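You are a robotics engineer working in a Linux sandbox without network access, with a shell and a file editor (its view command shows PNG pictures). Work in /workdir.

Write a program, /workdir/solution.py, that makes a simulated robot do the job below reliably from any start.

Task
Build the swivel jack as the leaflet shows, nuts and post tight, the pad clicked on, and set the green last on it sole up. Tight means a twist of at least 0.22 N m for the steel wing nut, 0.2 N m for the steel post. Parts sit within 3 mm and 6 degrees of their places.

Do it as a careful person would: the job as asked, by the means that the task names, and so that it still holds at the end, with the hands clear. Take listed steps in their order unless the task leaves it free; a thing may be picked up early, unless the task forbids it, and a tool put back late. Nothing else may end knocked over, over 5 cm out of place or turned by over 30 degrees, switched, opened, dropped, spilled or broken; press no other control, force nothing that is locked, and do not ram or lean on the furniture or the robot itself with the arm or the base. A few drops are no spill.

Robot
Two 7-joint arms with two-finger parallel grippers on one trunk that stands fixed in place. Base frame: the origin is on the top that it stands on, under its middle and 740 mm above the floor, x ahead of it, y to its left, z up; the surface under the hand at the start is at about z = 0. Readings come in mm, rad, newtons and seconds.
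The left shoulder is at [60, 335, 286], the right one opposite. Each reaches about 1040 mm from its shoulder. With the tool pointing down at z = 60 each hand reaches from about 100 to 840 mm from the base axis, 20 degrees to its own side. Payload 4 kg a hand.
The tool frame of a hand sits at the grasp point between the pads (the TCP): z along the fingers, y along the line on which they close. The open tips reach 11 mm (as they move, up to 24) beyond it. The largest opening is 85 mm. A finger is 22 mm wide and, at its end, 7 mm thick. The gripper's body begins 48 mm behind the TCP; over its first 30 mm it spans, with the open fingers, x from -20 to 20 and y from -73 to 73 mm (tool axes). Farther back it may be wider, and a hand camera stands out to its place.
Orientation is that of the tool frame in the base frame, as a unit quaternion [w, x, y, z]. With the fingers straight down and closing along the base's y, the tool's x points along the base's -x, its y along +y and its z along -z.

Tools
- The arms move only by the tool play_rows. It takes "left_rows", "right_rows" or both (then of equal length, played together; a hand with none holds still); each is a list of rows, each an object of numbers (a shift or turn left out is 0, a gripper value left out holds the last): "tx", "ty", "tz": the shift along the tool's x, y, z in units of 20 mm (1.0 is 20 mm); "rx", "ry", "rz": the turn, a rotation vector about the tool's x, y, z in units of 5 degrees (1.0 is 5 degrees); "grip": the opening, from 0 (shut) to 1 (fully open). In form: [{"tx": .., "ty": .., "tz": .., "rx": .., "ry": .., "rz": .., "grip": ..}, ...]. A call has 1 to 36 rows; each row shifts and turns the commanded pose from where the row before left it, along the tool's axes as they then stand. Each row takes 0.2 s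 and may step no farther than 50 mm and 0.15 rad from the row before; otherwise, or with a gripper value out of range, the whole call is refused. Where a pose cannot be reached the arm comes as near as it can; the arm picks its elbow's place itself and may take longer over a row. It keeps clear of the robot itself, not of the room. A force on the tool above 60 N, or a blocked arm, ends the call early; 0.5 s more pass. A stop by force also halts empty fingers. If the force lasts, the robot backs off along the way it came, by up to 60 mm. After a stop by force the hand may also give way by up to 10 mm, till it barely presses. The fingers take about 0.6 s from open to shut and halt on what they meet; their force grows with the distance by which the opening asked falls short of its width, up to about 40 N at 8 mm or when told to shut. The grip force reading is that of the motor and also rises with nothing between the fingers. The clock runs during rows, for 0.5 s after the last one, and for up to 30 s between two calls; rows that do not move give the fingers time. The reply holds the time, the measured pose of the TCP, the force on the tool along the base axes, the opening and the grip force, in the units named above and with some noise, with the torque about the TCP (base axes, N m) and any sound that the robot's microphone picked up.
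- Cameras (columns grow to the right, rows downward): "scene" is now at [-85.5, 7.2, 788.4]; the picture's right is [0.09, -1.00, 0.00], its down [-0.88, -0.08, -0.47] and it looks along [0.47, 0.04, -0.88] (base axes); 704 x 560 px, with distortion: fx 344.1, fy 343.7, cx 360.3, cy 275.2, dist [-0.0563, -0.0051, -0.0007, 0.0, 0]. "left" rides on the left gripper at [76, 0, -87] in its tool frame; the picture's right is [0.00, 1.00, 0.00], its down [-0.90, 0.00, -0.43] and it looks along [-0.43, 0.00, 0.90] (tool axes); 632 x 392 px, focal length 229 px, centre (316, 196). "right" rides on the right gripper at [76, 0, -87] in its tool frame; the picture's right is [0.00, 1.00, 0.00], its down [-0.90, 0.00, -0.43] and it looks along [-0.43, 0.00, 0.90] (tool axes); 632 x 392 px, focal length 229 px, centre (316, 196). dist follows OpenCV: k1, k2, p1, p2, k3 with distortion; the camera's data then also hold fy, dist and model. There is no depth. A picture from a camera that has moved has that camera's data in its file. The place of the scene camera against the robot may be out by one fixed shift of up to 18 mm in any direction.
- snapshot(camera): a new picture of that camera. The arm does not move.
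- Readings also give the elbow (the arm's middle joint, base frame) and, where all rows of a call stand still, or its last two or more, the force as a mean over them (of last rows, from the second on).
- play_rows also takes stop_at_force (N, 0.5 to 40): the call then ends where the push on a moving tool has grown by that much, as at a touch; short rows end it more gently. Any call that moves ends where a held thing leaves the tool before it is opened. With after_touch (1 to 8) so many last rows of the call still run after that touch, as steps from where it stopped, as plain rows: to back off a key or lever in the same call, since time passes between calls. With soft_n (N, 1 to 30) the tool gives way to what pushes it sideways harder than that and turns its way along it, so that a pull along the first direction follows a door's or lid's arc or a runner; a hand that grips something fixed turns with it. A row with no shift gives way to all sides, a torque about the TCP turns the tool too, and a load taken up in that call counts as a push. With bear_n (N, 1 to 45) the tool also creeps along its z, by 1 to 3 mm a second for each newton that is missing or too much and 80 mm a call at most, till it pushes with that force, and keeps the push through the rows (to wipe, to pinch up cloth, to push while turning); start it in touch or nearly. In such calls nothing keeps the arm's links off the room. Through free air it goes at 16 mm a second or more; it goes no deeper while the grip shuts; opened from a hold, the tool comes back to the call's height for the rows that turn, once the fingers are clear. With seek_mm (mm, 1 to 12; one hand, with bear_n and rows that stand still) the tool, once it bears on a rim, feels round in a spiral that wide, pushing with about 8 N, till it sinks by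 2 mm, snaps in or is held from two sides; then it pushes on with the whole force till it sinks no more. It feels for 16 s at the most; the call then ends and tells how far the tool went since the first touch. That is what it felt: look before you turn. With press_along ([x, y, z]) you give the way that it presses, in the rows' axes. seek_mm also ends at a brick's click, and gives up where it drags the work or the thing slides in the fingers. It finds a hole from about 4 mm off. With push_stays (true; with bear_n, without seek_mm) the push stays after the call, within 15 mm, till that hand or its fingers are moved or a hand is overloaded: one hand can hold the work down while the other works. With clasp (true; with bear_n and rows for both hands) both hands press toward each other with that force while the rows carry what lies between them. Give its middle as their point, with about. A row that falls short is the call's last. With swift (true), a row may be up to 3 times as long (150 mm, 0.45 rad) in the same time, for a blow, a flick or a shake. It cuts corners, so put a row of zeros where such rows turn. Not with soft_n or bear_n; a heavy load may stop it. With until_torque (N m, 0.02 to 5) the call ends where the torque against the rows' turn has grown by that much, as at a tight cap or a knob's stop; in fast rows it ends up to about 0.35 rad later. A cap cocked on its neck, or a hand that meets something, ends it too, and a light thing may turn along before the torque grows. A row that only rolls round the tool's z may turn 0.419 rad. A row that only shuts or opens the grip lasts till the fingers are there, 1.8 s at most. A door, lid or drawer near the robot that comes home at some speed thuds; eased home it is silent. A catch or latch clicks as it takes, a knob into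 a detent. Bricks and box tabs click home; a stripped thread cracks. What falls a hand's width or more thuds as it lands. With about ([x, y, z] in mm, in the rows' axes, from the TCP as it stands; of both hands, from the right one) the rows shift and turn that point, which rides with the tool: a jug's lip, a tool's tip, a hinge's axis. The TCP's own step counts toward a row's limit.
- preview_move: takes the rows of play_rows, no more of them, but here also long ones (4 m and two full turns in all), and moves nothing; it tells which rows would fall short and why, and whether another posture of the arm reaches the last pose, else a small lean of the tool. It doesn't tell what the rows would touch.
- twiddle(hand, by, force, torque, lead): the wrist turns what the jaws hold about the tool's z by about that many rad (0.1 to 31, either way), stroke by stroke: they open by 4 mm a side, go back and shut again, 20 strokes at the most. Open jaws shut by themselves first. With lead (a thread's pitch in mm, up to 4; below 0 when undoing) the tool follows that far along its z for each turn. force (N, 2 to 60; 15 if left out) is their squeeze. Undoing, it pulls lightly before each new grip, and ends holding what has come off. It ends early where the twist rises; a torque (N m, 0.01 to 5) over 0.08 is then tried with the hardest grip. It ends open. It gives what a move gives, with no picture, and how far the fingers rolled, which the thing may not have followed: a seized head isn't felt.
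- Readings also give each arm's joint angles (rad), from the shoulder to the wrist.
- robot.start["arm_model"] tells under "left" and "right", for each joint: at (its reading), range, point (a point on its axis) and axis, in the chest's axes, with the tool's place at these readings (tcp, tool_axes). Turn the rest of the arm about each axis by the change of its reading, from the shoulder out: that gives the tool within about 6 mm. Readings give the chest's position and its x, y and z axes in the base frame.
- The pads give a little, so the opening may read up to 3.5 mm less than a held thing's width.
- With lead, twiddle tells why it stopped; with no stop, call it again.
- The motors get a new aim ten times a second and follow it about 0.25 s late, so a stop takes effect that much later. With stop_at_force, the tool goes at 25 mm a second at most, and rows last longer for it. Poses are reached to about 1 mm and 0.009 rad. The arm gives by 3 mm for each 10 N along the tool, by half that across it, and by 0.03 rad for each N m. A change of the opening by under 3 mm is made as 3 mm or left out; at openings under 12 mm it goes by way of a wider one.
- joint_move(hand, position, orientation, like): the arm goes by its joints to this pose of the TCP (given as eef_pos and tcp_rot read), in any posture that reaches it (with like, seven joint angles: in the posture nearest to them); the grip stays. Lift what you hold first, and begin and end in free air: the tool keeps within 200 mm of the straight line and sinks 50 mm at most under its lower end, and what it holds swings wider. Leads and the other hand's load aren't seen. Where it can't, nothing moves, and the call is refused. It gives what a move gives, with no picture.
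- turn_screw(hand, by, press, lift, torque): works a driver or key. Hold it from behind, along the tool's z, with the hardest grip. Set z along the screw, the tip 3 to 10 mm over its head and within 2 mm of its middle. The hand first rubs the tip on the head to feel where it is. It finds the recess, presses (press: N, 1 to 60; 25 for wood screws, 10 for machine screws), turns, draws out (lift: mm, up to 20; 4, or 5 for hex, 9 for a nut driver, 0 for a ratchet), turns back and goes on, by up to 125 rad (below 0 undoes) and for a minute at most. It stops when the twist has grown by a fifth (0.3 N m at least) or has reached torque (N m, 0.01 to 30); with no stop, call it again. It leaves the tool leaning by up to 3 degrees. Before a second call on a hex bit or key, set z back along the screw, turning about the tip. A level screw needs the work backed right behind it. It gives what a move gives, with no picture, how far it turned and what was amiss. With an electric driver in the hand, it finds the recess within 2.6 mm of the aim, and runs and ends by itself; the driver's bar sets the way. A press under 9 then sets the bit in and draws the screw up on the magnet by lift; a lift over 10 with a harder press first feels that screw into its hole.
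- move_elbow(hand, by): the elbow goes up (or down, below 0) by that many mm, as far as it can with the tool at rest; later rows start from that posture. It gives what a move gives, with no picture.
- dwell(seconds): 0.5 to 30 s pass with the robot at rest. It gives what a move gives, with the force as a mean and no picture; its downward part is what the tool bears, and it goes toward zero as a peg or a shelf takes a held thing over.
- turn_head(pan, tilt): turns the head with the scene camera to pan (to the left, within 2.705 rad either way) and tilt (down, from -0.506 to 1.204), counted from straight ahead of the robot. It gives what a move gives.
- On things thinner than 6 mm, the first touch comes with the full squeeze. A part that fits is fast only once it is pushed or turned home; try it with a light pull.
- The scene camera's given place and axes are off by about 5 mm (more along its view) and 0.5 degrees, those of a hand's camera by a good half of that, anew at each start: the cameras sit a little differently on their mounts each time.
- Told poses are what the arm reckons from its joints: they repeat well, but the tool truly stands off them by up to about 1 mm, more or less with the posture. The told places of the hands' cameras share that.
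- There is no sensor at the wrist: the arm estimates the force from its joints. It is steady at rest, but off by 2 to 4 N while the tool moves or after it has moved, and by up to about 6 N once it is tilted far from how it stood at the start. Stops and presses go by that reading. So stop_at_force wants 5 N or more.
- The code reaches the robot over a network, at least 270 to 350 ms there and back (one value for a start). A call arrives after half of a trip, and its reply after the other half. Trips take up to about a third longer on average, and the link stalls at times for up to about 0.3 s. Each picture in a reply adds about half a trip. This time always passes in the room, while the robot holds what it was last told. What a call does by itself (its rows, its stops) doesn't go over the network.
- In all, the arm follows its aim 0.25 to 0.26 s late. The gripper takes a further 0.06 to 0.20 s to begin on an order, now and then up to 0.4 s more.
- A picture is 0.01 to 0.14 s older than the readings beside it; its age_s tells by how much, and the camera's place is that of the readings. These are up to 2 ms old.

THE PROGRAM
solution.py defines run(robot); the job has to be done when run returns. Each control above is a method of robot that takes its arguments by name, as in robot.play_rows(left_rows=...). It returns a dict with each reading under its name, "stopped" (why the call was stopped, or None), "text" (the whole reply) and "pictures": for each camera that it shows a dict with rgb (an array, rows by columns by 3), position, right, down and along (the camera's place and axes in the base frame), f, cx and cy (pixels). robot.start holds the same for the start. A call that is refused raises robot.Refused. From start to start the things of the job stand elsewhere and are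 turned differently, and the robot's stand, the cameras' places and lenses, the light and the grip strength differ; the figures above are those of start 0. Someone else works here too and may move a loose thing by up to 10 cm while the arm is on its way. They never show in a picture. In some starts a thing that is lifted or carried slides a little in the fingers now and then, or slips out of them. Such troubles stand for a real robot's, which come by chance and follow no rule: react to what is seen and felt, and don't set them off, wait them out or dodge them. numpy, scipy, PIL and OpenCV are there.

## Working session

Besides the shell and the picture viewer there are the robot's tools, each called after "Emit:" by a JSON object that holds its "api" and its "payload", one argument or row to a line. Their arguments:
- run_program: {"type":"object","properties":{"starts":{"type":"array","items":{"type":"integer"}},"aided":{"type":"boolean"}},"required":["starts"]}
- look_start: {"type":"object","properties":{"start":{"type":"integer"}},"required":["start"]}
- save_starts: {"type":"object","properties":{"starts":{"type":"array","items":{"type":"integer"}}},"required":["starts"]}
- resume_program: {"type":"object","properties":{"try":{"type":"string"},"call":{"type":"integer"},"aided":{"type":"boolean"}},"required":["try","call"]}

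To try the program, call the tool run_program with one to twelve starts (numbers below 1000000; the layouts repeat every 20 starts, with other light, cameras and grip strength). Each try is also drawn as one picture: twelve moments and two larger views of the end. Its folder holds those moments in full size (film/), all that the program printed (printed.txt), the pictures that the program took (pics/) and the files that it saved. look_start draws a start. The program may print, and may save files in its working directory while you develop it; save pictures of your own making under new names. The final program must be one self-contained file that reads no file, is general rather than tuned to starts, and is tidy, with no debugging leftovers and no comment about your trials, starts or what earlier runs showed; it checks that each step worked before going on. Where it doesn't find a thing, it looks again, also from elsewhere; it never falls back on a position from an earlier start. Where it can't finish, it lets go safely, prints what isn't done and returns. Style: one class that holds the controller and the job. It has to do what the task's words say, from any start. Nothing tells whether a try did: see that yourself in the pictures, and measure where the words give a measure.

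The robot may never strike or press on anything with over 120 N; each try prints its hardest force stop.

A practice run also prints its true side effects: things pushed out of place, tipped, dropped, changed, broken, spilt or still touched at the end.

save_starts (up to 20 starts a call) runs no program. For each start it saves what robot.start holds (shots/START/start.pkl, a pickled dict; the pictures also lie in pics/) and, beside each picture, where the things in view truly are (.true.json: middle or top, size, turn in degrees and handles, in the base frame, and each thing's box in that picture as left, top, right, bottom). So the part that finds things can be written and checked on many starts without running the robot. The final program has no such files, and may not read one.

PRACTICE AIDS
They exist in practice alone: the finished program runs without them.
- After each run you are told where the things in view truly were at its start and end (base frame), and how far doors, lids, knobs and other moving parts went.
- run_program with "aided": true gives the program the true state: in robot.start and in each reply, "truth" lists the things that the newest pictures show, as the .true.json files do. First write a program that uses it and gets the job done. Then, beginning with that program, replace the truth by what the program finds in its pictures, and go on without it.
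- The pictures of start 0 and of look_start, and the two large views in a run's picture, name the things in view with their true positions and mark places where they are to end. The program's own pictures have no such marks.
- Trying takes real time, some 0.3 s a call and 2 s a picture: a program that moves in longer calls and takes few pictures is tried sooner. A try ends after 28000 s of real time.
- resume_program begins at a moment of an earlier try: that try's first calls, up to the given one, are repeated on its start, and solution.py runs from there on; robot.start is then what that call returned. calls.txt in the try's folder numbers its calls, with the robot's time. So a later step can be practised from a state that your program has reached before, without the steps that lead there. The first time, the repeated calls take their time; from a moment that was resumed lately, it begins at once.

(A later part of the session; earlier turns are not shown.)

```bash
cd /workdir; cat src/e_arm.py src/g_class.py
```

```text
# ---------------------------------------------------------------- the arms and hands

SHOULDERS = {"left": np.array([60.0, 335.0, 286.0]), "right": np.array([60.0, -335.0, 286.0])}
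UPPER_ARM, FOREARM, WRIST = 420.8, 314.4, 309.5
JOINT_RANGE = np.array([[-3.05, -2.19, -3.05, 0.04, -3.05, -2.04, -3.05], [3.05, 2.19, 3.05, 2.53, 3.05, 2.04, 3.05]])
CAMERA = np.array([76.0, 0.0, -87.0])
FULLY_OPEN = 85.0
LEANS = [0] + [side * lean for lean in (12, 24, 36, 43, 50, 66, 78, 90, 102, 114, 130) for side in (1, -1)]


def partner(hand):
    return "right" if hand == "left" else "left"


def finger_tip(width):
    """How far the tips reach beyond the TCP at this opening."""
    return np.sqrt(57.15 ** 2 - (width / 2 - 5.8) ** 2) - 32.8


@lru_cache(maxsize=None)
def hand_model(width):
    half, tip, knuckle = width / 2, finger_tip(width), 65 + width / 8.5
    finger = [(half, tip), (half + 7, tip), (half + 13, tip - 30), (half, tip - 38)]
    links = [(half + 3, tip - 38), (half + 16, tip - 28), (half + 35, tip - 40), (knuckle, -57), (knuckle, -85),
             (12, -85), (12, -60)]
    pieces = [[(x, side * y, z) for y, z in outline for x in (-thick, thick)]
              for outline, thick in ((finger, 11), (links, 20)) for side in (-1, 1)]
    pieces += [np.vstack([box((-20, 20), (-42, 42), (-47,)), turned((42, -66), (42, -160), sides=12)]),
               turned((50, -160), (50, -360), sides=12), box((44, 102), (-19, 19), (-130, -72)),
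               box((-60, -30), (-28, 28), (-118, -68)), box((30, 85), (-49, 49), (-162, -124))]
    shape = model([(GREY, piece) for piece in pieces], step=9)
    shape.in_view = Record(solids=shape.solids[:5])
    return shape


def hand_shape(width):
    return hand_model(int(np.clip(round(width), 0, FULLY_OPEN)))


def euler_pairs(M):
    """Both z-y-z angle triples of each rotation."""
    a, c = np.arctan2(M[:, 1, 2], M[:, 0, 2]), np.arctan2(M[:, 2, 1], -M[:, 2, 0])
    b = np.arccos(np.clip(M[:, 2, 2], -1, 1))
    both = np.stack([np.c_[a, b, c], np.c_[a + np.pi, -b, c + np.pi]], 1)
    return (both + np.pi) % (2 * np.pi) - np.pi


def postures(hand, T):
    """Joint angles that put the tool at T, each with a strain that grows toward limits and a low elbow."""
    span = T[:3, 3] - WRIST * T[:3, 2] - SHOULDERS[hand]
    length = np.linalg.norm(span)
    if not 252 < length < UPPER_ARM + FOREARM - 12:
        return np.zeros((1, 7)), np.array([np.inf])
    way, swivel = span / length, np.radians(np.arange(-60.0, 61, 15))[:, None]
    along = (UPPER_ARM ** 2 - FOREARM ** 2 + length ** 2) / (2 * length)
    high = unit(UP - way * way[2])
    out = np.cos(swivel) * high + np.sin(swivel) * np.cross(way, high)
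    elbow = way * along + np.sqrt(UPPER_ARM ** 2 - along ** 2) * out
    upper, fore, hinge = elbow / UPPER_ARM, (span - elbow) / FOREARM, np.cross(out, way)
    first, second = (np.stack([np.cross(hinge, link), hinge, link], -1) for link in (upper, fore))
    joints = np.zeros((len(swivel), 2, 2, 7))
    joints[..., :3] = euler_pairs(first)[:, :, None]
    joints[..., 3] = np.arccos(upper[0] @ fore[0])
    joints[..., 4:] = euler_pairs(second.transpose(0, 2, 1) @ (T[:3, :3] * (-1, -1, 1)))[:, None]
    side = 1 if hand == "left" else -1
    joints = joints.reshape(-1, 7) * (-side, 1, side, 1, side, 1, side)
    room = np.minimum(joints - JOINT_RANGE[0], JOINT_RANGE[1] - joints)
    strain = (10 * np.maximum(0, 0.5 - room - 0.25 * np.eye(7)[3]) ** 2).sum(1) + np.repeat(swivel ** 2, 4)
    strain += 2 * np.maximum(0, np.abs(joints[:, [2, 4]]) - 1.4).sum(1) + max(0, length - 620) / 70
    return joints, np.where(room.min(1) > 0.03, strain, np.inf)


def strain_at(hand, *poses):
    return max(postures(hand, T)[1].min() for T in poses)


def wrapped(angle):
    return (angle + 180) % 360 - 180


def yaw_between(A, B):
    """The turn about the vertical that brings A nearest to B."""
    R = B[:3, :3] @ A[:3, :3].T
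    return np.degrees(np.arctan2(R[1, 0] - R[0, 1], R[0, 0] + R[1, 1]))


def bearing(hand, T):
    return heading(T[:3, 3] - WRIST * T[:3, 2] - SHOULDERS[hand])


def winding(hand, T):
    """About how far the wrist is rolled from the middle of its range, where the camera faces outward."""
    return wrapped(yaw_between(pointing_down(180), T) - bearing(hand, T))


def overwound(hand, T):
    return max(0, abs(winding(hand, T)) - 140) / 15


def between(A, B, step=45.0, turn_step=8.0, yaw=None, count=None):
    """Poses from A (left out) to B on a straight line, turning by `yaw` about the vertical on the way."""
    yaw = yaw_between(A, B) if yaw is None else yaw
    rest, shift = turn_between(spin(yaw) @ A, B), B[:3, 3] - A[:3, 3]
    count = count or max(1, np.ceil(max(np.linalg.norm(shift) / step, (abs(yaw) + np.linalg.norm(rest)) / turn_step)))
    return [pose(A[:3, 3] + t * shift, (spin(t * yaw) @ A @ pose(turn=t * rest))[:3, :3])
            for t in np.arange(1, count + 1) / count]


def unwound(hand, A, B):
    """The turn about the vertical from A to B that keeps the wrist within its range."""
    short = yaw_between(A, B)
    roll = winding(hand, B) - winding(hand, A) + wrapped(bearing(hand, B) - bearing(hand, A))
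    return short + 360 * round((roll - short) / 360)


def upright(T):
    return twisted(T, 0, tip_over(T[:3, 2], -UP), T[:3, 3])


def course(hand, start, goal, height=0.0, detour=0.0, pace=(45.0, 8.0), erect=True):
    """A way up to the height, across and down again. Far moves are best made erect, so that the wrist can't flip."""
    high = [shifted(T, max(0, height - T[2, 3]) * UP) for T in (start, goal)]
    far, turn = gap(start, goal)
    level = [upright(T) if erect and slant_of(T) > 25 and (far > 150 or turn > 30) else T for T in high]
    outward = unit((start[:3, 3] + goal[:3, 3] - 2 * SHOULDERS[hand]) * (1, 1, 0) + (150, 0, 0))
    middle = [shifted(between(*level, yaw=unwound(hand, *level), count=2)[0], detour * outward)] * (detour > 0)
    corners, way = [start, high[0], level[0], *middle, level[1], high[1], goal], [start]
    for A, B in zip(corners, corners[1:]):
        if max(gap(A, B)) > 0.01:
            way += between(A, B, *pace, unwound(hand, A, B))
    return way


def rolled(T, angle, step=23.0):
    """Poses that roll the tool about its own z, clockwise as seen from behind."""
    count = np.ceil(abs(angle) / step)
    return [T @ spin(angle * i / count) for i in np.arange(1, count + 1)]


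def part_way(A, B, share):
    return A @ pose(share * (inverse(A) @ B)[:3, 3], share * turn_between(A, B))


def rows_through(poses):
    """The rows of play_rows that lead from the first pose through the others."""
    steps = [np.r_[(inverse(A) @ B)[:3, 3] / 20, turn_between(A, B) / 5] for A, B in zip(poses, poses[1:])]
    return [dict(zip(("tx", "ty", "tz", "rx", "ry", "rz"), step.round(5).tolist())) for step in steps]


def parked(hand):
    side = 1 if hand == "left" else -1
    return shifted(pointing_down(180 + 33 * side), (400, 560 * side, 290))


def viewing(point, yaw, lean, distance):
    """The tool's pose from which its camera sees the point well clear of the fingers."""
    T = pointing_down(yaw, lean)
    return shifted(T, point - apply(T, CAMERA + distance * unit(np.array([-0.25, 0.0, 1.0]))))


class JackBuilder:
    """The controller for both arms, and the job. A step that cannot be done raises RuntimeError."""

    def __init__(self, robot):
        self.robot, self.reading = robot, robot.start
        self.mount = {camera: np.eye(4) for camera in (*HANDS, "scene")}
        self.wood = {}
        self.fixtures, self.supports = [(TRUNK, np.eye(4))], []
        self.bed, self.things = None, []
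        self.held = dict.fromkeys(HANDS)
        self.aimed = {hand: self.tool(hand) for hand in HANDS}
        self.shunned, self.sounds = [], []

    # ------------------------------------------------------------ readings and moves

    def tool(self, hand):
        turn = Rotation.from_quat(np.roll(self.reading[hand + "_tcp_rot"], -1))
        return pose(self.reading[hand + "_eef_pos"], turn.as_matrix())

    def width(self, hand):
        return self.reading[hand + "_gripper_width"]

    def call(self, control, **arguments):
        """Runs a control of the robot; returns why it was stopped or refused, if it was."""
        try:
            self.reading = getattr(self.robot, control)(**arguments)
        except self.robot.Refused as refusal:
            return f"refused: {refusal}"
        if "hand" in arguments:
            self.aimed[arguments["hand"]] = self.tool(arguments["hand"])
        self.sounds.append(str(self.reading.get("heard")))
        return self.reading["stopped"]

    def follow(self, hand, way, opening=None, **options):
        """Moves the tool through the poses and keeps track of the commanded one, on which rows build."""
        for first in range(0, len(way), 36):
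            leg = [self.aimed[hand], *way[first:first + 36]]
            rows = rows_through(leg)
            if opening is not None:
                rows[0]["grip"] = float(np.clip(opening / FULLY_OPEN, 0, 1))
            stopped = self.call("play_rows", **{hand + "_rows": rows}, **options)
            now = self.tool(hand)
            if stopped and "on the row's line" in stopped:
                self.aimed[hand] = min((T for A, B in zip(leg, leg[1:]) for T in between(A, B, 0.2, 0.5)),
                                       key=lambda T: sum(gap(T, now)))
            elif stopped or "bear_n" in options or max(gap(leg[-1], now)) > 8:
                self.aimed[hand] = now
            else:
                free = not options and max(gap(leg[0], leg[-1])) > 8
                self.aimed[hand] = part_way(leg[-1], now, 0.4 * free)
            if stopped:
                return stopped
        return None

    def glide(self, hand, goal, step=20.0, **options):
        return self.follow(hand, between(self.aimed[hand], goal, step), **options)

    def rise(self, hand, by, step=20.0):
        return self.glide(hand, shifted(self.aimed[hand], by * UP), step)

    def set_opening(self, hand, width):
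        self.follow(hand, [self.aimed[hand]], width)

    def obstacles(self, *but):
        return self.fixtures + [(thing.shape, thing.T) for thing in self.things
                                if thing.hand is None and not any(thing is other for other in but)]

    def room(self, hand, T, enough):
        """The clearance of the hand, with what it holds, if it stood at T."""
        others, thing, other = self.obstacles(), self.held[hand], partner(hand)
        others.append((hand_shape(self.width(other)), self.tool(other)))
        if self.held[other]:
            others.append((self.held[other].shape, self.tool(other) @ self.held[other].in_hand))
        least = clearance(hand_shape(self.width(hand)), T, others, enough)
        return min(least, clearance(thing.shape, T @ thing.in_hand, others, enough)) if thing else least

    def routes(self, hand, goal):
        """Clear ways to the goal, the lowest first."""
        start, heavy = self.aimed[hand], self.held[hand] and self.held[hand].shape.radius > 100
        at_ends = min(self.room(hand, T, 30) for T in (start, goal))
        at_ends = min(at_ends - 1, 0.7 * at_ends)
        heights = 0, *max(start[2, 3], goal[2, 3]) + np.array([0, 35, 70, 120, 180, 250])
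        for erect, height, detour in product((True, False), heights, (0, 130)):
            way = course(hand, start, goal, height, detour, (25.0, 5.0) if heavy else (45.0, 8.0), erect)
            if all(strain_at(hand, T) < np.inf and self.room(hand, T, 21) >= min(20, at_ends + min(
                    np.linalg.norm((T - end)[:2, 3]) for end in (start, goal)) / 8) for T in way[1:]):
                yield way

    def in_reach(self, hand, way):
        """Whether the arm, from its present posture, follows the whole way."""
        stride = -(-len(way) // 36)
        rows = rows_through([*way[:-1:stride], way[-1]])
        try:
            return "every row is in reach" in self.robot.preview_move(**{hand + "_rows": rows})["text"]
        except self.robot.Refused:
            return False

    def go(self, hand, goal, then=(), opening=None):
        for way in islice(self.routes(hand, goal), 3):
            if self.in_reach(hand, [*way, goal, *then]):
                return not self.follow(hand, way[1:] or way, opening) and max(gap(self.tool(hand), goal)) < 5
        return False

    def travel(self, hand, goal, then=(), opening=None):
        """Goes through free air to the goal, in a posture that also reaches the poses `then`."""
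        joints = self.reading[hand + "_joint angles"]
        if joints[5] < 0 and abs(joints[4]) > 1.6:
            self.untwist(hand)
        if self.go(hand, goal, then, opening):
            return True
        joints = self.reading[hand + "_joint angles"]
        return max(abs(joints[2]), abs(joints[4])) > 1.5 and self.untwist(hand) and self.go(hand, goal, then, opening)

    def untwist(self, hand):
        """Brings the arm back into its plain posture, by a joint move to a pose with a nearly straight wrist."""
        T = parked(hand) @ pose(turn=(0, 40, 0))
        joints, strain = postures(hand, T)
        return self.go(hand, parked(hand)) and not self.call(
            "joint_move", hand=hand, position=T[:3, 3].tolist(), like=joints[strain.argmin()].tolist(),
            orientation=np.roll(Rotation.from_matrix(T[:3, :3]).as_quat(), 1).tolist())

    def park(self, hand):
        return gap(self.tool(hand), parked(hand))[0] < 30 or self.travel(hand, parked(hand))

    def make_way(self, hand):
        self.park(partner(hand))

    # ------------------------------------------------------------ looking

    def view_of(self, camera, picture):
        rgb, centre = np.ascontiguousarray(picture["rgb"]), np.array([picture["cx"], picture["cy"]]) - 0.5
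        axes = np.column_stack([picture["right"], picture["down"], picture["along"]])
        told = pose(picture["position"], Rotation.from_matrix(axes).as_matrix())
        if "dist" in picture:
            lens = np.array([[picture["f"], 0, centre[0]], [0, picture["f"], centre[1]], [0, 0, 1]])
            rgb = cv2.undistort(rgb, lens, np.array(picture["dist"], float))
        view = Record(told=told, T=told @ self.mount[camera], f=picture["f"], centre=centre, chroma=chroma(rgb),
                      tones=cv2.GaussianBlur(np.sqrt(rgb.astype(np.float32) / 255), (0, 0), 0.6))
        fingers = np.zeros(rgb.shape[:2], np.uint8)
        if camera in HANDS:
            paint(fingers, hand_shape(self.width(camera)).in_view, self.tool(camera), view, value=1)
        view.free = cv2.dilate(fingers, np.ones((5, 5), np.uint8)) == 0
        if camera not in self.wood:
            self.wood[camera] = wood_tint(view)
        view.colours = colours_of(view.chroma - self.wood[camera])
        return view

    def look(self, camera):
        return self.view_of(camera, self.robot.snapshot(camera=camera)["pictures"][camera])

    def look_at(self, hand, point, yaws=None, distance=270.0, leans=(-20, 0, -35, 15)):
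        """A view of the point from one of these sides, or None if the hand gets to none."""
        now = yaw_between(pointing_down(0), self.tool(hand))
        options = []
        for (i, yaw), (k, lean) in product(enumerate(yaws or now + np.array([0, 30, -30, 60, -60, 100, -100, 180])),
                                           enumerate(leans)):
            T = viewing(point, yaw, lean, distance)
            options.append((strain_at(hand, T) + 0.3 * i + 0.3 * k + 9 * (abs(winding(hand, T)) > 155), T))
        options = [T for cost, T in sorted(options, key=lambda option: option[0])
                   if cost < np.inf and self.room(hand, T, 25) >= 25]
        for T in options[:3]:
            if self.travel(hand, T, opening=None if self.held[hand] else FULLY_OPEN):
                return self.look(hand)
        return None

    def floor_under(self, points, margin=0.0, sunk=False):
        """The height of the bench, the board or whatever else bears at each point."""
        level = np.zeros(len(points))
        for shape, T in self.supports[:-1] if sunk else self.supports:
            top = shape.solids[0].corners
            over = (np.abs(apply(inverse(T), points) - shape.middle)[:, :2] < np.ptp(top, axis=0)[:2] / 2 + margin)
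            level = np.maximum(level, over.all(1) * (T[2, 3] + top[:, 2].max()))
        return level

    def settled(self, shape, T):
        """T lowered or raised until the shape rests on what is under it."""
        points = apply(T, shape.skin)
        in_holder = shape is KINDS["brass pin"] and tilt_of(T) < 10
        return shifted(T, (self.floor_under(points, -1.0, in_holder) - points[:, 2]).max() * UP)

    def likeness(self, shape, T, views, others):
        """How well colour and edges in the views speak for the shape at T, from 0 to 1."""
        colour = [colour_match(shape, T, view, evidence_of(view, shape.colour, others), 1)[0] for view in views]
        return np.mean(colour) * edge_support(shape, T, views, others) if views else 0.0

    def showing(self, shape, T, views, others, count=3):
        """The nearest of the views that show most of the shape."""
        points = apply(T, shape.skin[::7])
        scored = [(np.linalg.norm(view.T[:3, 3] - T[:3, 3]) / share ** 2, view) for view in views
                  for share in [unhidden(view, points, others).mean()] if share > 0.45]
        return [view for _, view in sorted(scored, key=lambda pair: pair[0])[:count]]

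    def measure(self, shape, T, views, others, thorough=False):
        """The likeness and the pose of a loose part near T: flat on its floor, or else leaning."""
        flat, others = T, in_the_way(shape, T, views, others)
        for reaches in ((6, 4), (3, 2, 2)):
            flat = self.settled(shape, self.levelled(shape, flat))
            flat = fit(shape, flat, views, (9, 9, 0.1, 0.1, 0.1, 20), reaches, others)
        found = [(1.1 * self.likeness(shape, flat, views, others), flat)]
        if len(views) > 1:
            starts = [T]
            if thorough:
                starts += [self.settled(shape, twisted(flat, 0, spin(way)[:3, 0] * lean * 25 / max(25, shape.radius / 2),
                                                       apply(flat, shape.middle)))
                           for way in range(0, 360, 90) for lean in (28, 58)]
            for start in starts:
                leaning = fit(shape, start, views, (9, 9, 6, 20, 20, 20), (7, 5, 4, 3, 2, 2), others)
                resting = self.settled(shape, leaning)
                if gap(resting, leaning)[0] < 3.5 and gap(self.levelled(shape, leaning), leaning)[1] > 4:
                    found.append((self.likeness(shape, leaning, views, others), resting))
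        return max(found, key=lambda pair: pair[0])

    @staticmethod
    def levelled(shape, T):
        """T tipped into the nearest way in which the shape rests on a flat floor."""
        ups = [T[:3, :3] @ pose(turn=rest)[2, :3] for rest in shape.rests]
        if not shape.period:
            across = unit(UP - T[2, 2] * T[:3, 2])
            ups = [pose(turn=rest)[2, 2] * T[:3, 2] + abs(pose(turn=rest)[2, 0]) * across for rest in shape.rests]
        elif shape.period == 180:
            ups += [T[:3, :3] @ (pose(turn=rest)[2, :3] * (-1, -1, 1)) for rest in shape.rests]
        return twisted(T, 0, tip_over(max(ups, key=lambda up: up[2]), UP), apply(T, shape.middle))

    def guesses(self, shape, view, evidence, pixel):
        """The likeliest resting poses of the shape over a patch of its colour."""
        found = []
        for rest in shape.rests:
            span = shape.period if rest == UPRIGHT else 180 if shape.reversible else 360
            for yaw in range(0, max(span, 1), 20 if shape.radius < 40 else 10):
                T = spin(yaw) @ pose(turn=rest)
                body = shape.solids[0].corners.mean(0)
                for _ in range(2):
                    centre = apply(T, body)
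                    T = self.settled(shape, shifted(T, on_level(view, pixel, centre[2]) - centre))
                centre = apply(T, body)
                at, depth = project(view, centre)
                score, shift = colour_match(shape, T, view, evidence, int(min(shape.radius, 30) * view.f / depth))
                found.append((score, shifted(T, on_level(view, at + shift, centre[2]) - centre)))
        return [T for score, T in sorted(found, key=lambda pair: -pair[0])[:2] if score > 0.3]

    def candidates(self, names, views, others):
        """Likely poses of parts of one colour, best first, as (likeness in one view, name, pose)."""
        patches, tried, found = [], [], []
        for view in views:
            evidence = evidence_of(view, KINDS[names[0]].colour, others)
            for pixel, area in blobs(view, evidence):
                at = on_level(view, pixel, 20)
                if 50 < area < 30000 and (np.abs(at[:2] - (300, 110)) < (360, 640)).all():
                    patches.append((np.linalg.norm(at - view.T[:3, 3]) / area ** 0.25, at, area, pixel, view, evidence))
        for _, at, area, pixel, view, evidence in sorted(patches, key=lambda patch: patch[0]):
            if sum(np.linalg.norm(at - earlier) < 25 for earlier in tried) < 2:
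                tried.append(at)
                for name in dict.fromkeys(names):
                    shape = KINDS[name]
                    for T in self.guesses(shape, view, evidence, pixel) if 0.1 < area / shape.radius ** 2 < 7 else ():
                        T = fit(shape, T, [view], (9, 9, 0.1, 0.1, 0.1, 20), (5, 3, 2))
                        score = colour_match(shape, T, view, evidence, 1)[0] * edge_support(shape, T, [view], others)
                        found.append((score, name, T))
        return sorted(found, key=lambda entry: -entry[0])

    def spot(self, names, views):
        """Adds the named parts to the known things wherever the views show them."""
        for colour in (GREEN, TEAL, RED, GOLD, GREY):
            wanted, others, patches = [name for name in names if KINDS[name].colour == colour], self.obstacles(), []
            for score, name, T in self.candidates(wanted, views, others) if wanted else ():
                shape, at = KINDS[name], apply(T, KINDS[name].middle)
                rivals = [patch for patch in patches if np.linalg.norm(patch.at - at) < 20 + shape.radius / 3]
                seen = self.showing(shape, T, views, others) if score > shape.least / 3 else []
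                if seen and len(rivals) < 3 and not any(patch.score > max(0.4, 1.5 * score) for patch in rivals):
                    score, T = self.measure(shape, T, seen, others)
                    patches.append(Record(name=name, shape=shape, T=T, at=at, views=seen, score=score))
            for patch in sorted(patches, key=lambda patch: -patch.score):
                taken = any(distance_to(piece, apply(inverse(thing.T), patch.at)) < 5 for thing in self.things
                            if thing.hand is None and not thing.built for piece in thing.shape.solids)
                if patch.name in wanted and patch.score > patch.shape.least / 3 and not taken:
                    if patch.score < 0.35:
                        patch.score, patch.T = self.measure(patch.shape, patch.T, patch.views, others, True)
                    if patch.score > patch.shape.least:
                        wanted.remove(patch.name)
                        self.things = [thing for thing in self.things if thing.name != patch.name or thing.score]
                        self.things.append(Record(**vars(patch), hand=None, built=False))

    def missing(self):
        known = [thing.name for thing in self.things if thing.score]
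        return [name for name in KINDS for _ in range(1 + (name in PAIRS) - known.count(name))]

    def find_bed(self, view):
        """The bed's pose from the patch of its size and colour, or None."""
        evidence, found = evidence_of(view, GREY, ()), [(0.12, None)]
        for pixel, area in blobs(view, evidence):
            if 15000 < area < 70000:
                turns = [shifted(spin(yaw), on_level(view, pixel, 22) - 10 * UP) for yaw in range(0, 180, 10)]
                T = max(turns, key=lambda T: colour_match(BED, T, view, evidence)[0])
                for end in (0, 180):
                    T = fit(BED, T @ spin(end), [view], (30, 30, 0.1, 0.1, 0.1, 10), (12, 8, 5, 3, 2))
                    label = project(view, apply(T, [(x, -58, 10) for x in range(50, 112, 4)]))[0]
                    shine = cv2.remap(view.tones, *label.T[:, None].astype(np.float32), cv2.INTER_LINEAR).mean()
                    found.append((self.likeness(BED, T, [view], ()) + 0.2 * (shine - 0.7), T))
        return max(found, key=lambda pair: pair[0])[1]

    def set_out(self, T):
        """Lays out the bed and what stands around it."""
        self.bed = Record(name="bed", shape=BED, T=T, score=1.0, hand=None, built=True)
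        self.things = [self.bed]
        self.supports = [(shape, T) for shape in (BOARD, BED, RACK, HOLDER)]
        self.fixtures = [(TRUNK, np.eye(4))] + [(shape, T) for shape in (BOARD, RACK, HOLDER, LEAFLET, FLANNEL)]
```

```bash
cd /workdir; cat src/h_job.py src/k_build.py
```

```text
    def survey(self):
        """Finds the bed, calibrates both hand cameras on it and notes where the parts lie."""
        T = self.find_bed(self.view_of("scene", self.robot.start["pictures"]["scene"]))
        for hand, y in product(HANDS, (100, 300, -100)):
            if T is None:
                self.make_way(hand)
                view = self.look_at(hand, (300, y, 20), distance=380)
                T = self.find_bed(view) if view else None
        if T is None:
            raise RuntimeError("the bed plate was not found")
        self.set_out(T)
        views = []
        for hand, side, nearest in (("right", 1, -130), ("left", -1, -30)):
            self.make_way(hand)
            lookouts = [(260 * side, 150, 180, 300), (260 * side, nearest, 180, 300), (20 * side, 0, 180 + 85 * side, 250),
                        (0, 20 - 70 * side, 180, 280), (0, 0, 180 - 85 * side, 250)]
            seen = [self.look_at(hand, apply(T, (x, y, 0)), [yaw, yaw - 25, yaw + 25], distance)
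                    for x, y, yaw, distance in lookouts]
            seen = [view for view in seen if view]
            starts = [T] + [place for place in map(self.find_bed, seen[-3:]) if place is not None]
            starts.append(part_way(starts[-1], starts[min(1, len(starts) - 1)], 0.5))
            T = max((calibrate(BED, start, seen) for start in starts), key=lambda fitted: fitted.support).T
            self.mount[hand] = calibrate(BED, T, seen).mount
            if edge_support(BED, T, seen) < 0.25:
                raise RuntimeError(f"the {hand} camera does not see the bed plate clearly")
            self.set_out(T)
            views += seen
        self.spot(self.missing(), views)

    def loose(self, name, near=None):
        """A loose part of that name; it is searched for from more and more places if none is known."""
        spots = [apply(self.bed.T, (x, y, 0)) for x in (300, 100, -120, -330, 480, -500) for y in (170, 20, -140)]
        if near is not None:
            spots = [near, near] + sorted(spots, key=lambda spot: np.linalg.norm(spot - near))
        views = []
        for number, spot in enumerate([None, *spots]):
            if spot is not None:
                hand = "left" if spot[1] > 150 else "right"
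                self.make_way(hand)
                view = self.look_at(hand, spot, list(180 + (-1) ** number * np.array([40, 0, 80, -40])), 250)
                views = (views + [view] * (view is not None))[-3:]
                self.spot(self.missing(), views)
            found = [thing for thing in self.things if thing.name == name and not thing.built]
            if found:
                return max(found, key=lambda thing: thing.score)
        raise RuntimeError(f"the {name} was not found")

    def knows(self, thing):
        return any(thing is other for other in self.things)

    def forget(self, thing):
        self.things = [other for other in self.things if other is not thing]

    def confirm(self, thing, view):
        """Measures a loose thing again with a new view. False if it is no longer there."""
        shape, others, views = thing.shape, self.obstacles(thing), [view, *thing.views[:2]]
        T = fit(shape, thing.T, [view], (3, 3, 0.5, 1, 1, 5), (6, 4, 3, 2), others)
        score, T = self.measure(shape, T, views, others)
        if score < 0.3:
            score, T = self.measure(shape, T, views, others, True)
        fresh = self.likeness(shape, T, [view], others)
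        if fresh < 0.35 and shape.radius < 40:  # it may have rolled since the earlier views
            pixel = project(view, apply(T, shape.solids[0].corners.mean(0)))[0]
            for start in self.guesses(shape, view, evidence_of(view, shape.colour, others), pixel):
                rival, place = self.measure(shape, start, [view], others)
                if rival > max(1.35 * fresh, shape.least):
                    score, fresh, T, views = rival, rival / 1.35, place, [view]
        if fresh < 0.7 * shape.least and edge_support(shape, T, [view], others) < 0.27:
            return False
        thing.T, thing.score, thing.views = T, max(score, 0.01), views
        return True

    def review(self, view, target):
        """Checks the loose things around the target in a new view, and finds again those that have moved.

        A bystander that is neither confirmed nor found elsewhere stays an obstacle, with a score of 0.
        """
        around = [thing for thing in self.things if not thing.built and thing.hand is None and thing is not target
                  and gap(thing.T, target.T)[0] < 110 + thing.shape.radius
                  and unhidden(view, apply(thing.T, thing.shape.skin[::7]), self.obstacles(thing)).mean() > 0.8]
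        doubted = [thing for thing in (*around, target) if not self.confirm(thing, view)]
        for thing in doubted:
            self.forget(thing)
        self.spot(self.missing(), [view])
        for thing in doubted:
            if thing is not target and thing.name in self.missing():
                thing.score = 0.0
                self.things.append(thing)

    # ------------------------------------------------------------ choosing a grip

    def aliases(self, thing):
        """The poses that describe the thing for a grip: a round one with its x downhill, a lying nut unrolled."""
        shape, poses = thing.shape, [thing.T]
        if shape.reversible:
            poses.append(thing.T @ pose(2 * shape.middle * UP, UPSIDE_DOWN))
            poses = [T for T in poses if T[2, 2] > -0.3]
        if not shape.period:
            return [T @ spin(heading(-T[2, :3]) if tilt_of(T) > 1 else -heading(T[:3, 0])) for T in poses]
        if thing.name == "wing nut" and tilt_of(thing.T) > 60:
            return [T @ spin(heading(T[2, :3]) - 90) for T in poses]
        return poses

    def grips(self, thing, place):
        """Ways to hold the thing clear of its floor and its seat, as (cost, its pose, the tool in its frame, width)."""
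        shape, seat = thing.shape, place.seats()[0]
        under = apply(seat, shape.corners)[:, 2].min() + 2.0 - place.drop
        for T, hold in product(self.aliases(thing), shape.holds):
            line, later, tip = T @ hold.frame, seat @ hold.frame, finger_tip(hold.width)
            lying = tilt_of(line) > 60
            tips = box((-11, 11), np.outer((-1, 1), (hold.width / 2, hold.width / 2 + 15)).ravel(), (tip,))
            for yaw, lean, offset in product(range(0, 360, hold.step), LEANS, (0, 5, -5)):
                grip = pointing_down(yaw, lean) @ pose((offset, 0, (15 if lying else hold.depth) - tip))
                slant, seat_slant = slant_of(line @ grip), slant_of(later @ grip)
                if slant > 57 or seat_slant > place.slant or offset and (lying or not lean):
                    continue
                if lying:  # the fingers' lowest corner goes under the middle of the line
                    corner = apply(grip, tips[apply(line @ grip, tips)[:, 2].argmin()])
                    grip = shifted(grip, -corner[2] * min(1, slant / 30) * UP)
                for where, floor in ((later, under), (line, None)):
                    points = apply(where @ grip, tips)
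                    floor = self.floor_under(points, 1) + shape.floor_gap if floor is None else floor
                    way = unit(where[2, :3] - where[2, :3] @ grip[:3, 1] * grip[:3, 1])
                    grip = shifted(grip, way * max(0, *floor - points[:, 2]) / max(0.3, where[2, :3] @ way))
                along = apply(inverse(grip), np.outer(np.linspace(-0.5, 0.5, 21), hold.length * UP))
                held = ((np.abs(along[:, 0]) < 10) & (along[:, 2] < tip)).mean() * hold.length
                if held > 2.2:
                    cost = (seat_slant / 30) ** 2 + (slant / 40) ** 2 + 5 / held + abs(offset) / 25
                    cost += 6 * abs((line @ grip)[2, 1]) * lying + 2 * (hold is not shape.holds[0])
                    yield cost, T, hold.frame @ grip, hold.width

    def shun(self, hand, T):
        self.shunned.append((hand, T))

    def wariness(self, hand, T):
        """A cost for poses near those at which this hand has failed before."""
        return 1.5 * sum(other == hand and (np.array(gap(T, failed)) < (25, 20)).all() for other, failed in self.shunned)

    def fits_at(self, hand, T, opening, others, rises=(0, 12, 30, 55)):
        """Whether the open hand comes down to T without touching anything."""
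        return all(clearance(hand_shape(opening), shifted(T, rise * UP), others, 3) > 0.6 for rise in rises)

    def landing(self, hand, thing, place, grip, width, start):
        """The best of the place's seats for this grip, as (cost, the thing's pose there), or None."""
        options, others = [], self.obstacles(thing)
        for seat, yaw in product(place.seats(), range(0, 360, place.keyed or 15)):
            seat = pose(seat[:3, 3], (spin(yaw) @ seat)[:3, :3])
            T = shifted(seat @ grip, place.drop * UP)
            cost = strain_at(hand, T, shifted(T, (place.entry + 40) * UP), *rolled(T, place.sweep, 120))
            cost += abs(winding(hand, T) - place.sweep / 2) / 30 if place.sweep else overwound(hand, T)
            options.append((cost + abs(unwound(hand, start, T)) / 200 + self.wariness(hand, T), seat, T))
        for cost, seat, T in sorted(options, key=lambda option: option[0]):
            if cost < 5 and self.fits_at(hand, T, width + 7, others) and clearance(
                    thing.shape, shifted(seat, (place.entry + 2) * UP), others, 3) > -1:
                return cost, seat
        return None

    def plans(self, thing, place):
        """Grips with which one hand can both take the thing and put it in its place, the best first."""
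        options, others, landings, ready = [], self.obstacles(thing), {}, []
        for (cost, T, grip, width), hand in product(self.grips(thing, place), HANDS):
            at = T @ grip
            cost += abs(unwound(hand, self.tool(hand), at)) / 200 + gap(self.tool(hand), at)[0] / 500
            options.append((cost + overwound(hand, at), hand, T, grip, width))
        for cost, hand, T, grip, width in sorted(options, key=lambda option: option[0]):
            while ready and ready[0].cost < cost + 0.3:
                yield ready.pop(0)
            at = T @ grip
            cost += strain_at(hand, at, shifted(at, 60 * UP)) + self.wariness(hand, at)
            key = hand, *grip[2].round(2), round(heading(grip[:3, 1])) * bool(place.keyed)
            if cost == np.inf or landings.get(key, True) is None:
                continue
            spare = next((spare for spare in (18, 11, 6) if self.fits_at(
                hand, at, min(width + spare, FULLY_OPEN), [*others, (thing.shape, T)])), None)
            if spare is not None and self.fits_at(hand, at, width + 2, others, (1.5 - thing.shape.floor_gap,)):
                landings[key] = self.landing(hand, thing, place, grip, width, at)
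                if landings[key] is not None:
                    ready.append(Record(cost=cost + landings[key][0] + (18 - spare) / 10, hand=hand, at=at, grip=grip,
                                        width=width, opening=width + spare, seat=landings[key][1]))
                    ready.sort(key=lambda plan: plan.cost)
        yield from ready

    # ------------------------------------------------------------ picking up and putting in

    def hover(self, hand, T, least):
        """T raised by at least that much, and until the hand is well clear of everything."""
        poses = [shifted(T, rise * UP) for rise in least + np.arange(0, 121, 10)]
        return max(poses, key=lambda T: min(12, round(self.room(hand, T, 13) / 2) * 2))

    def rehearsed(self, plan, place):
        """Whether the arm, as it now stands, can go on to the grip and from there to the seat."""
        goal = plan.seat @ plan.grip
        over = shifted(goal, (place.entry + 40) * UP)
        return self.in_reach(plan.hand, [self.aimed[plan.hand], plan.at, *course(
            plan.hand, self.aimed[plan.hand], over, over[2, 3], pace=(90, 30)), goal, *rolled(goal, place.sweep, 60)])

    def approach(self, thing, place):
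        """Brings a hand over the thing and measures it from there. Returns the plan, or None if there is none."""
        from_above = False
        for _ in range(8):
            plan = next(self.plans(thing, place), None)
            if plan is None:
                return None
            hand, view = plan.hand, None
            self.make_way(hand)
            if slant_of(plan.at) > 25 and not from_above:
                yaw = yaw_between(pointing_down(0), upright(plan.at))
                view = self.look_at(hand, apply(thing.T, thing.shape.middle), [yaw, yaw + 40, yaw - 40], 190, (0, -15))
            elif self.travel(hand, self.hover(hand, plan.at, 65), [plan.at], FULLY_OPEN):
                view = self.look(hand)
            else:
                self.shun(hand, plan.at)
            from_above = True
            if view is not None:
                self.review(view, thing)
                if not self.knows(thing):
                    return None
                plan = next((plan for plan in islice(self.plans(thing, place), 6) if plan.hand == hand and (
                    gap(plan.at, self.tool(hand))[1] < 13 and np.hypot(*(plan.at - self.tool(hand))[:2, 3]) < 15)), None)
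                if plan and self.rehearsed(plan, place):
                    return plan
                if plan:
                    self.shun(hand, plan.seat @ plan.grip)
        return None

    def meeting_place(self):
        """In the air beside the jack, with the last on its side and its sole toward the right hand."""
        at = (420, self.bed.T[1, 3] + 200, 200)
        seats = [pose(at, (-90, 0, 0)) @ spin(yaw) @ pose((45, 0, -55)) for yaw in (0, 180)]
        return self.place(lambda: seats, keyed=360, drop=50, slant=180)

    def hand_over(self, plan, place):
        """Passes the last to the other hand, which takes it by the sole. Returns the seat for that grip, or None."""
        giver, taker, thing = plan.hand, partner(plan.hand), self.held[plan.hand]
        if not self.travel(giver, plan.seat @ inverse(thing.in_hand)) or not self.holding(giver):
            return None
        views = [self.look(giver)]
        T = fit(thing.shape, self.tool(giver) @ thing.in_hand, views, (3, 3, 3, 3, 3, 3), (8, 6, 4, 3, 2))
        options = []
        for yaw in (0, 180):
            grip = pose((-40, 0, 14), (0, 0, yaw))
            landing = self.landing(taker, thing, place, grip, WAIST, T @ grip)
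            if landing:
                options.append((landing[0] + strain_at(taker, T @ grip) + overwound(taker, T @ grip), grip, landing[1]))
        if not options:
            return None
        _, grip, seat = min(options, key=lambda option: option[0])
        if not self.travel(taker, T @ grip @ pose((0, 0, -80)), [T @ grip], FULLY_OPEN):
            return None
        T = fit(thing.shape, T, [*views, self.look(taker)], (3, 3, 3, 3, 3, 3), (8, 6, 4, 3, 2))
        self.glide(taker, T @ grip, 5, stop_at_force=10)
        self.set_opening(taker, 0)
        if abs(self.width(taker) - WAIST) > 8:
            self.set_opening(taker, FULLY_OPEN)
            self.glide(taker, self.aimed[taker] @ pose((0, 0, -80)))
            return None
        self.held[giver] = None
        self.note_held(taker, thing, inverse(self.tool(taker)) @ T)
        self.set_opening(giver, FULLY_OPEN)
        self.glide(giver, self.aimed[giver] @ pose((0, 0, -70)))
        views = [self.look(giver), self.look(taker)]
        T = fit(thing.shape, T, views, (3, 3, 3, 3, 3, 3), (8, 6, 4, 3, 2))
        thing.in_hand = inverse(self.tool(taker)) @ T
        self.park(giver)
        return seat

    def set_last(self, place):
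        near = None
        for _ in range(3):
            thing, plan = self.fetch("last", self.meeting_place(), near)
            seat = self.hand_over(plan, place)
            if seat is not None and self.deliver(partner(plan.hand), seat, place):
                return thing
            if self.holding(plan.hand):
                self.put_down(plan.hand)
            near = apply(thing.T, thing.shape.middle)
        raise RuntimeError("the last could not be set on the jack")

    def build(self):
        """The leaflet's steps, in its order."""
        self.survey()
        bed, screwed = self.bed, dict(slant=1, sweep=240, fix=self.screw_on)
        self.fit_part("index block", self.place_on(bed, INDEX, 0, 10, 12, keyed=180))
        foot = self.fit_part("spindle foot", self.place_on(bed, SPINDLE, 0, 10, 26, keyed=180))
        for y in (-STUD, STUD):
            self.fit_part("washer", self.place_on(bed, SPINDLE, y, 20, 16, drop=3))
        for y in (-STUD, STUD):
            self.fit_part("wing nut", self.place_on(bed, SPINDLE, y, 24, 12, **screwed))
        self.fit_part("bearing ring", self.place_on(foot, 0, 0, 28, 39))
        arm = self.fit_part("swivel arm", self.place_on(foot, 0, 0, 36, 31, keyed=360))
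        self.fit_part("collar", self.place_on(foot, 0, 0, 50, 17))
        self.fit_part("index pin", self.place_on(arm, INDEX - SPINDLE, 0, 20, 30))
        post = self.fit_part("post", self.place_on(foot, 0, 0, 58, 9, **screwed))
        pin = self.fit_part("brass pin", self.place_on(post, 0, 0, 74, 12))
        for name, z in (("sleeve", 50), ("spacer", 108), ("spacer", 118), ("saddle", 128)):
            saddle = self.fit_part(name, self.place_on(arm, ROD - SPINDLE, 0, z, 138 - z))
        self.click_home(self.fit_part("pad", self.place_on(saddle, 0, 0, 144, 6)))
        self.set_last(self.place_on(pin, 0, 0, 86, 30, pose((-LAST_HOLE, 0, LAST_HEIGHT), (180, 0, 0)), keyed=360))
```

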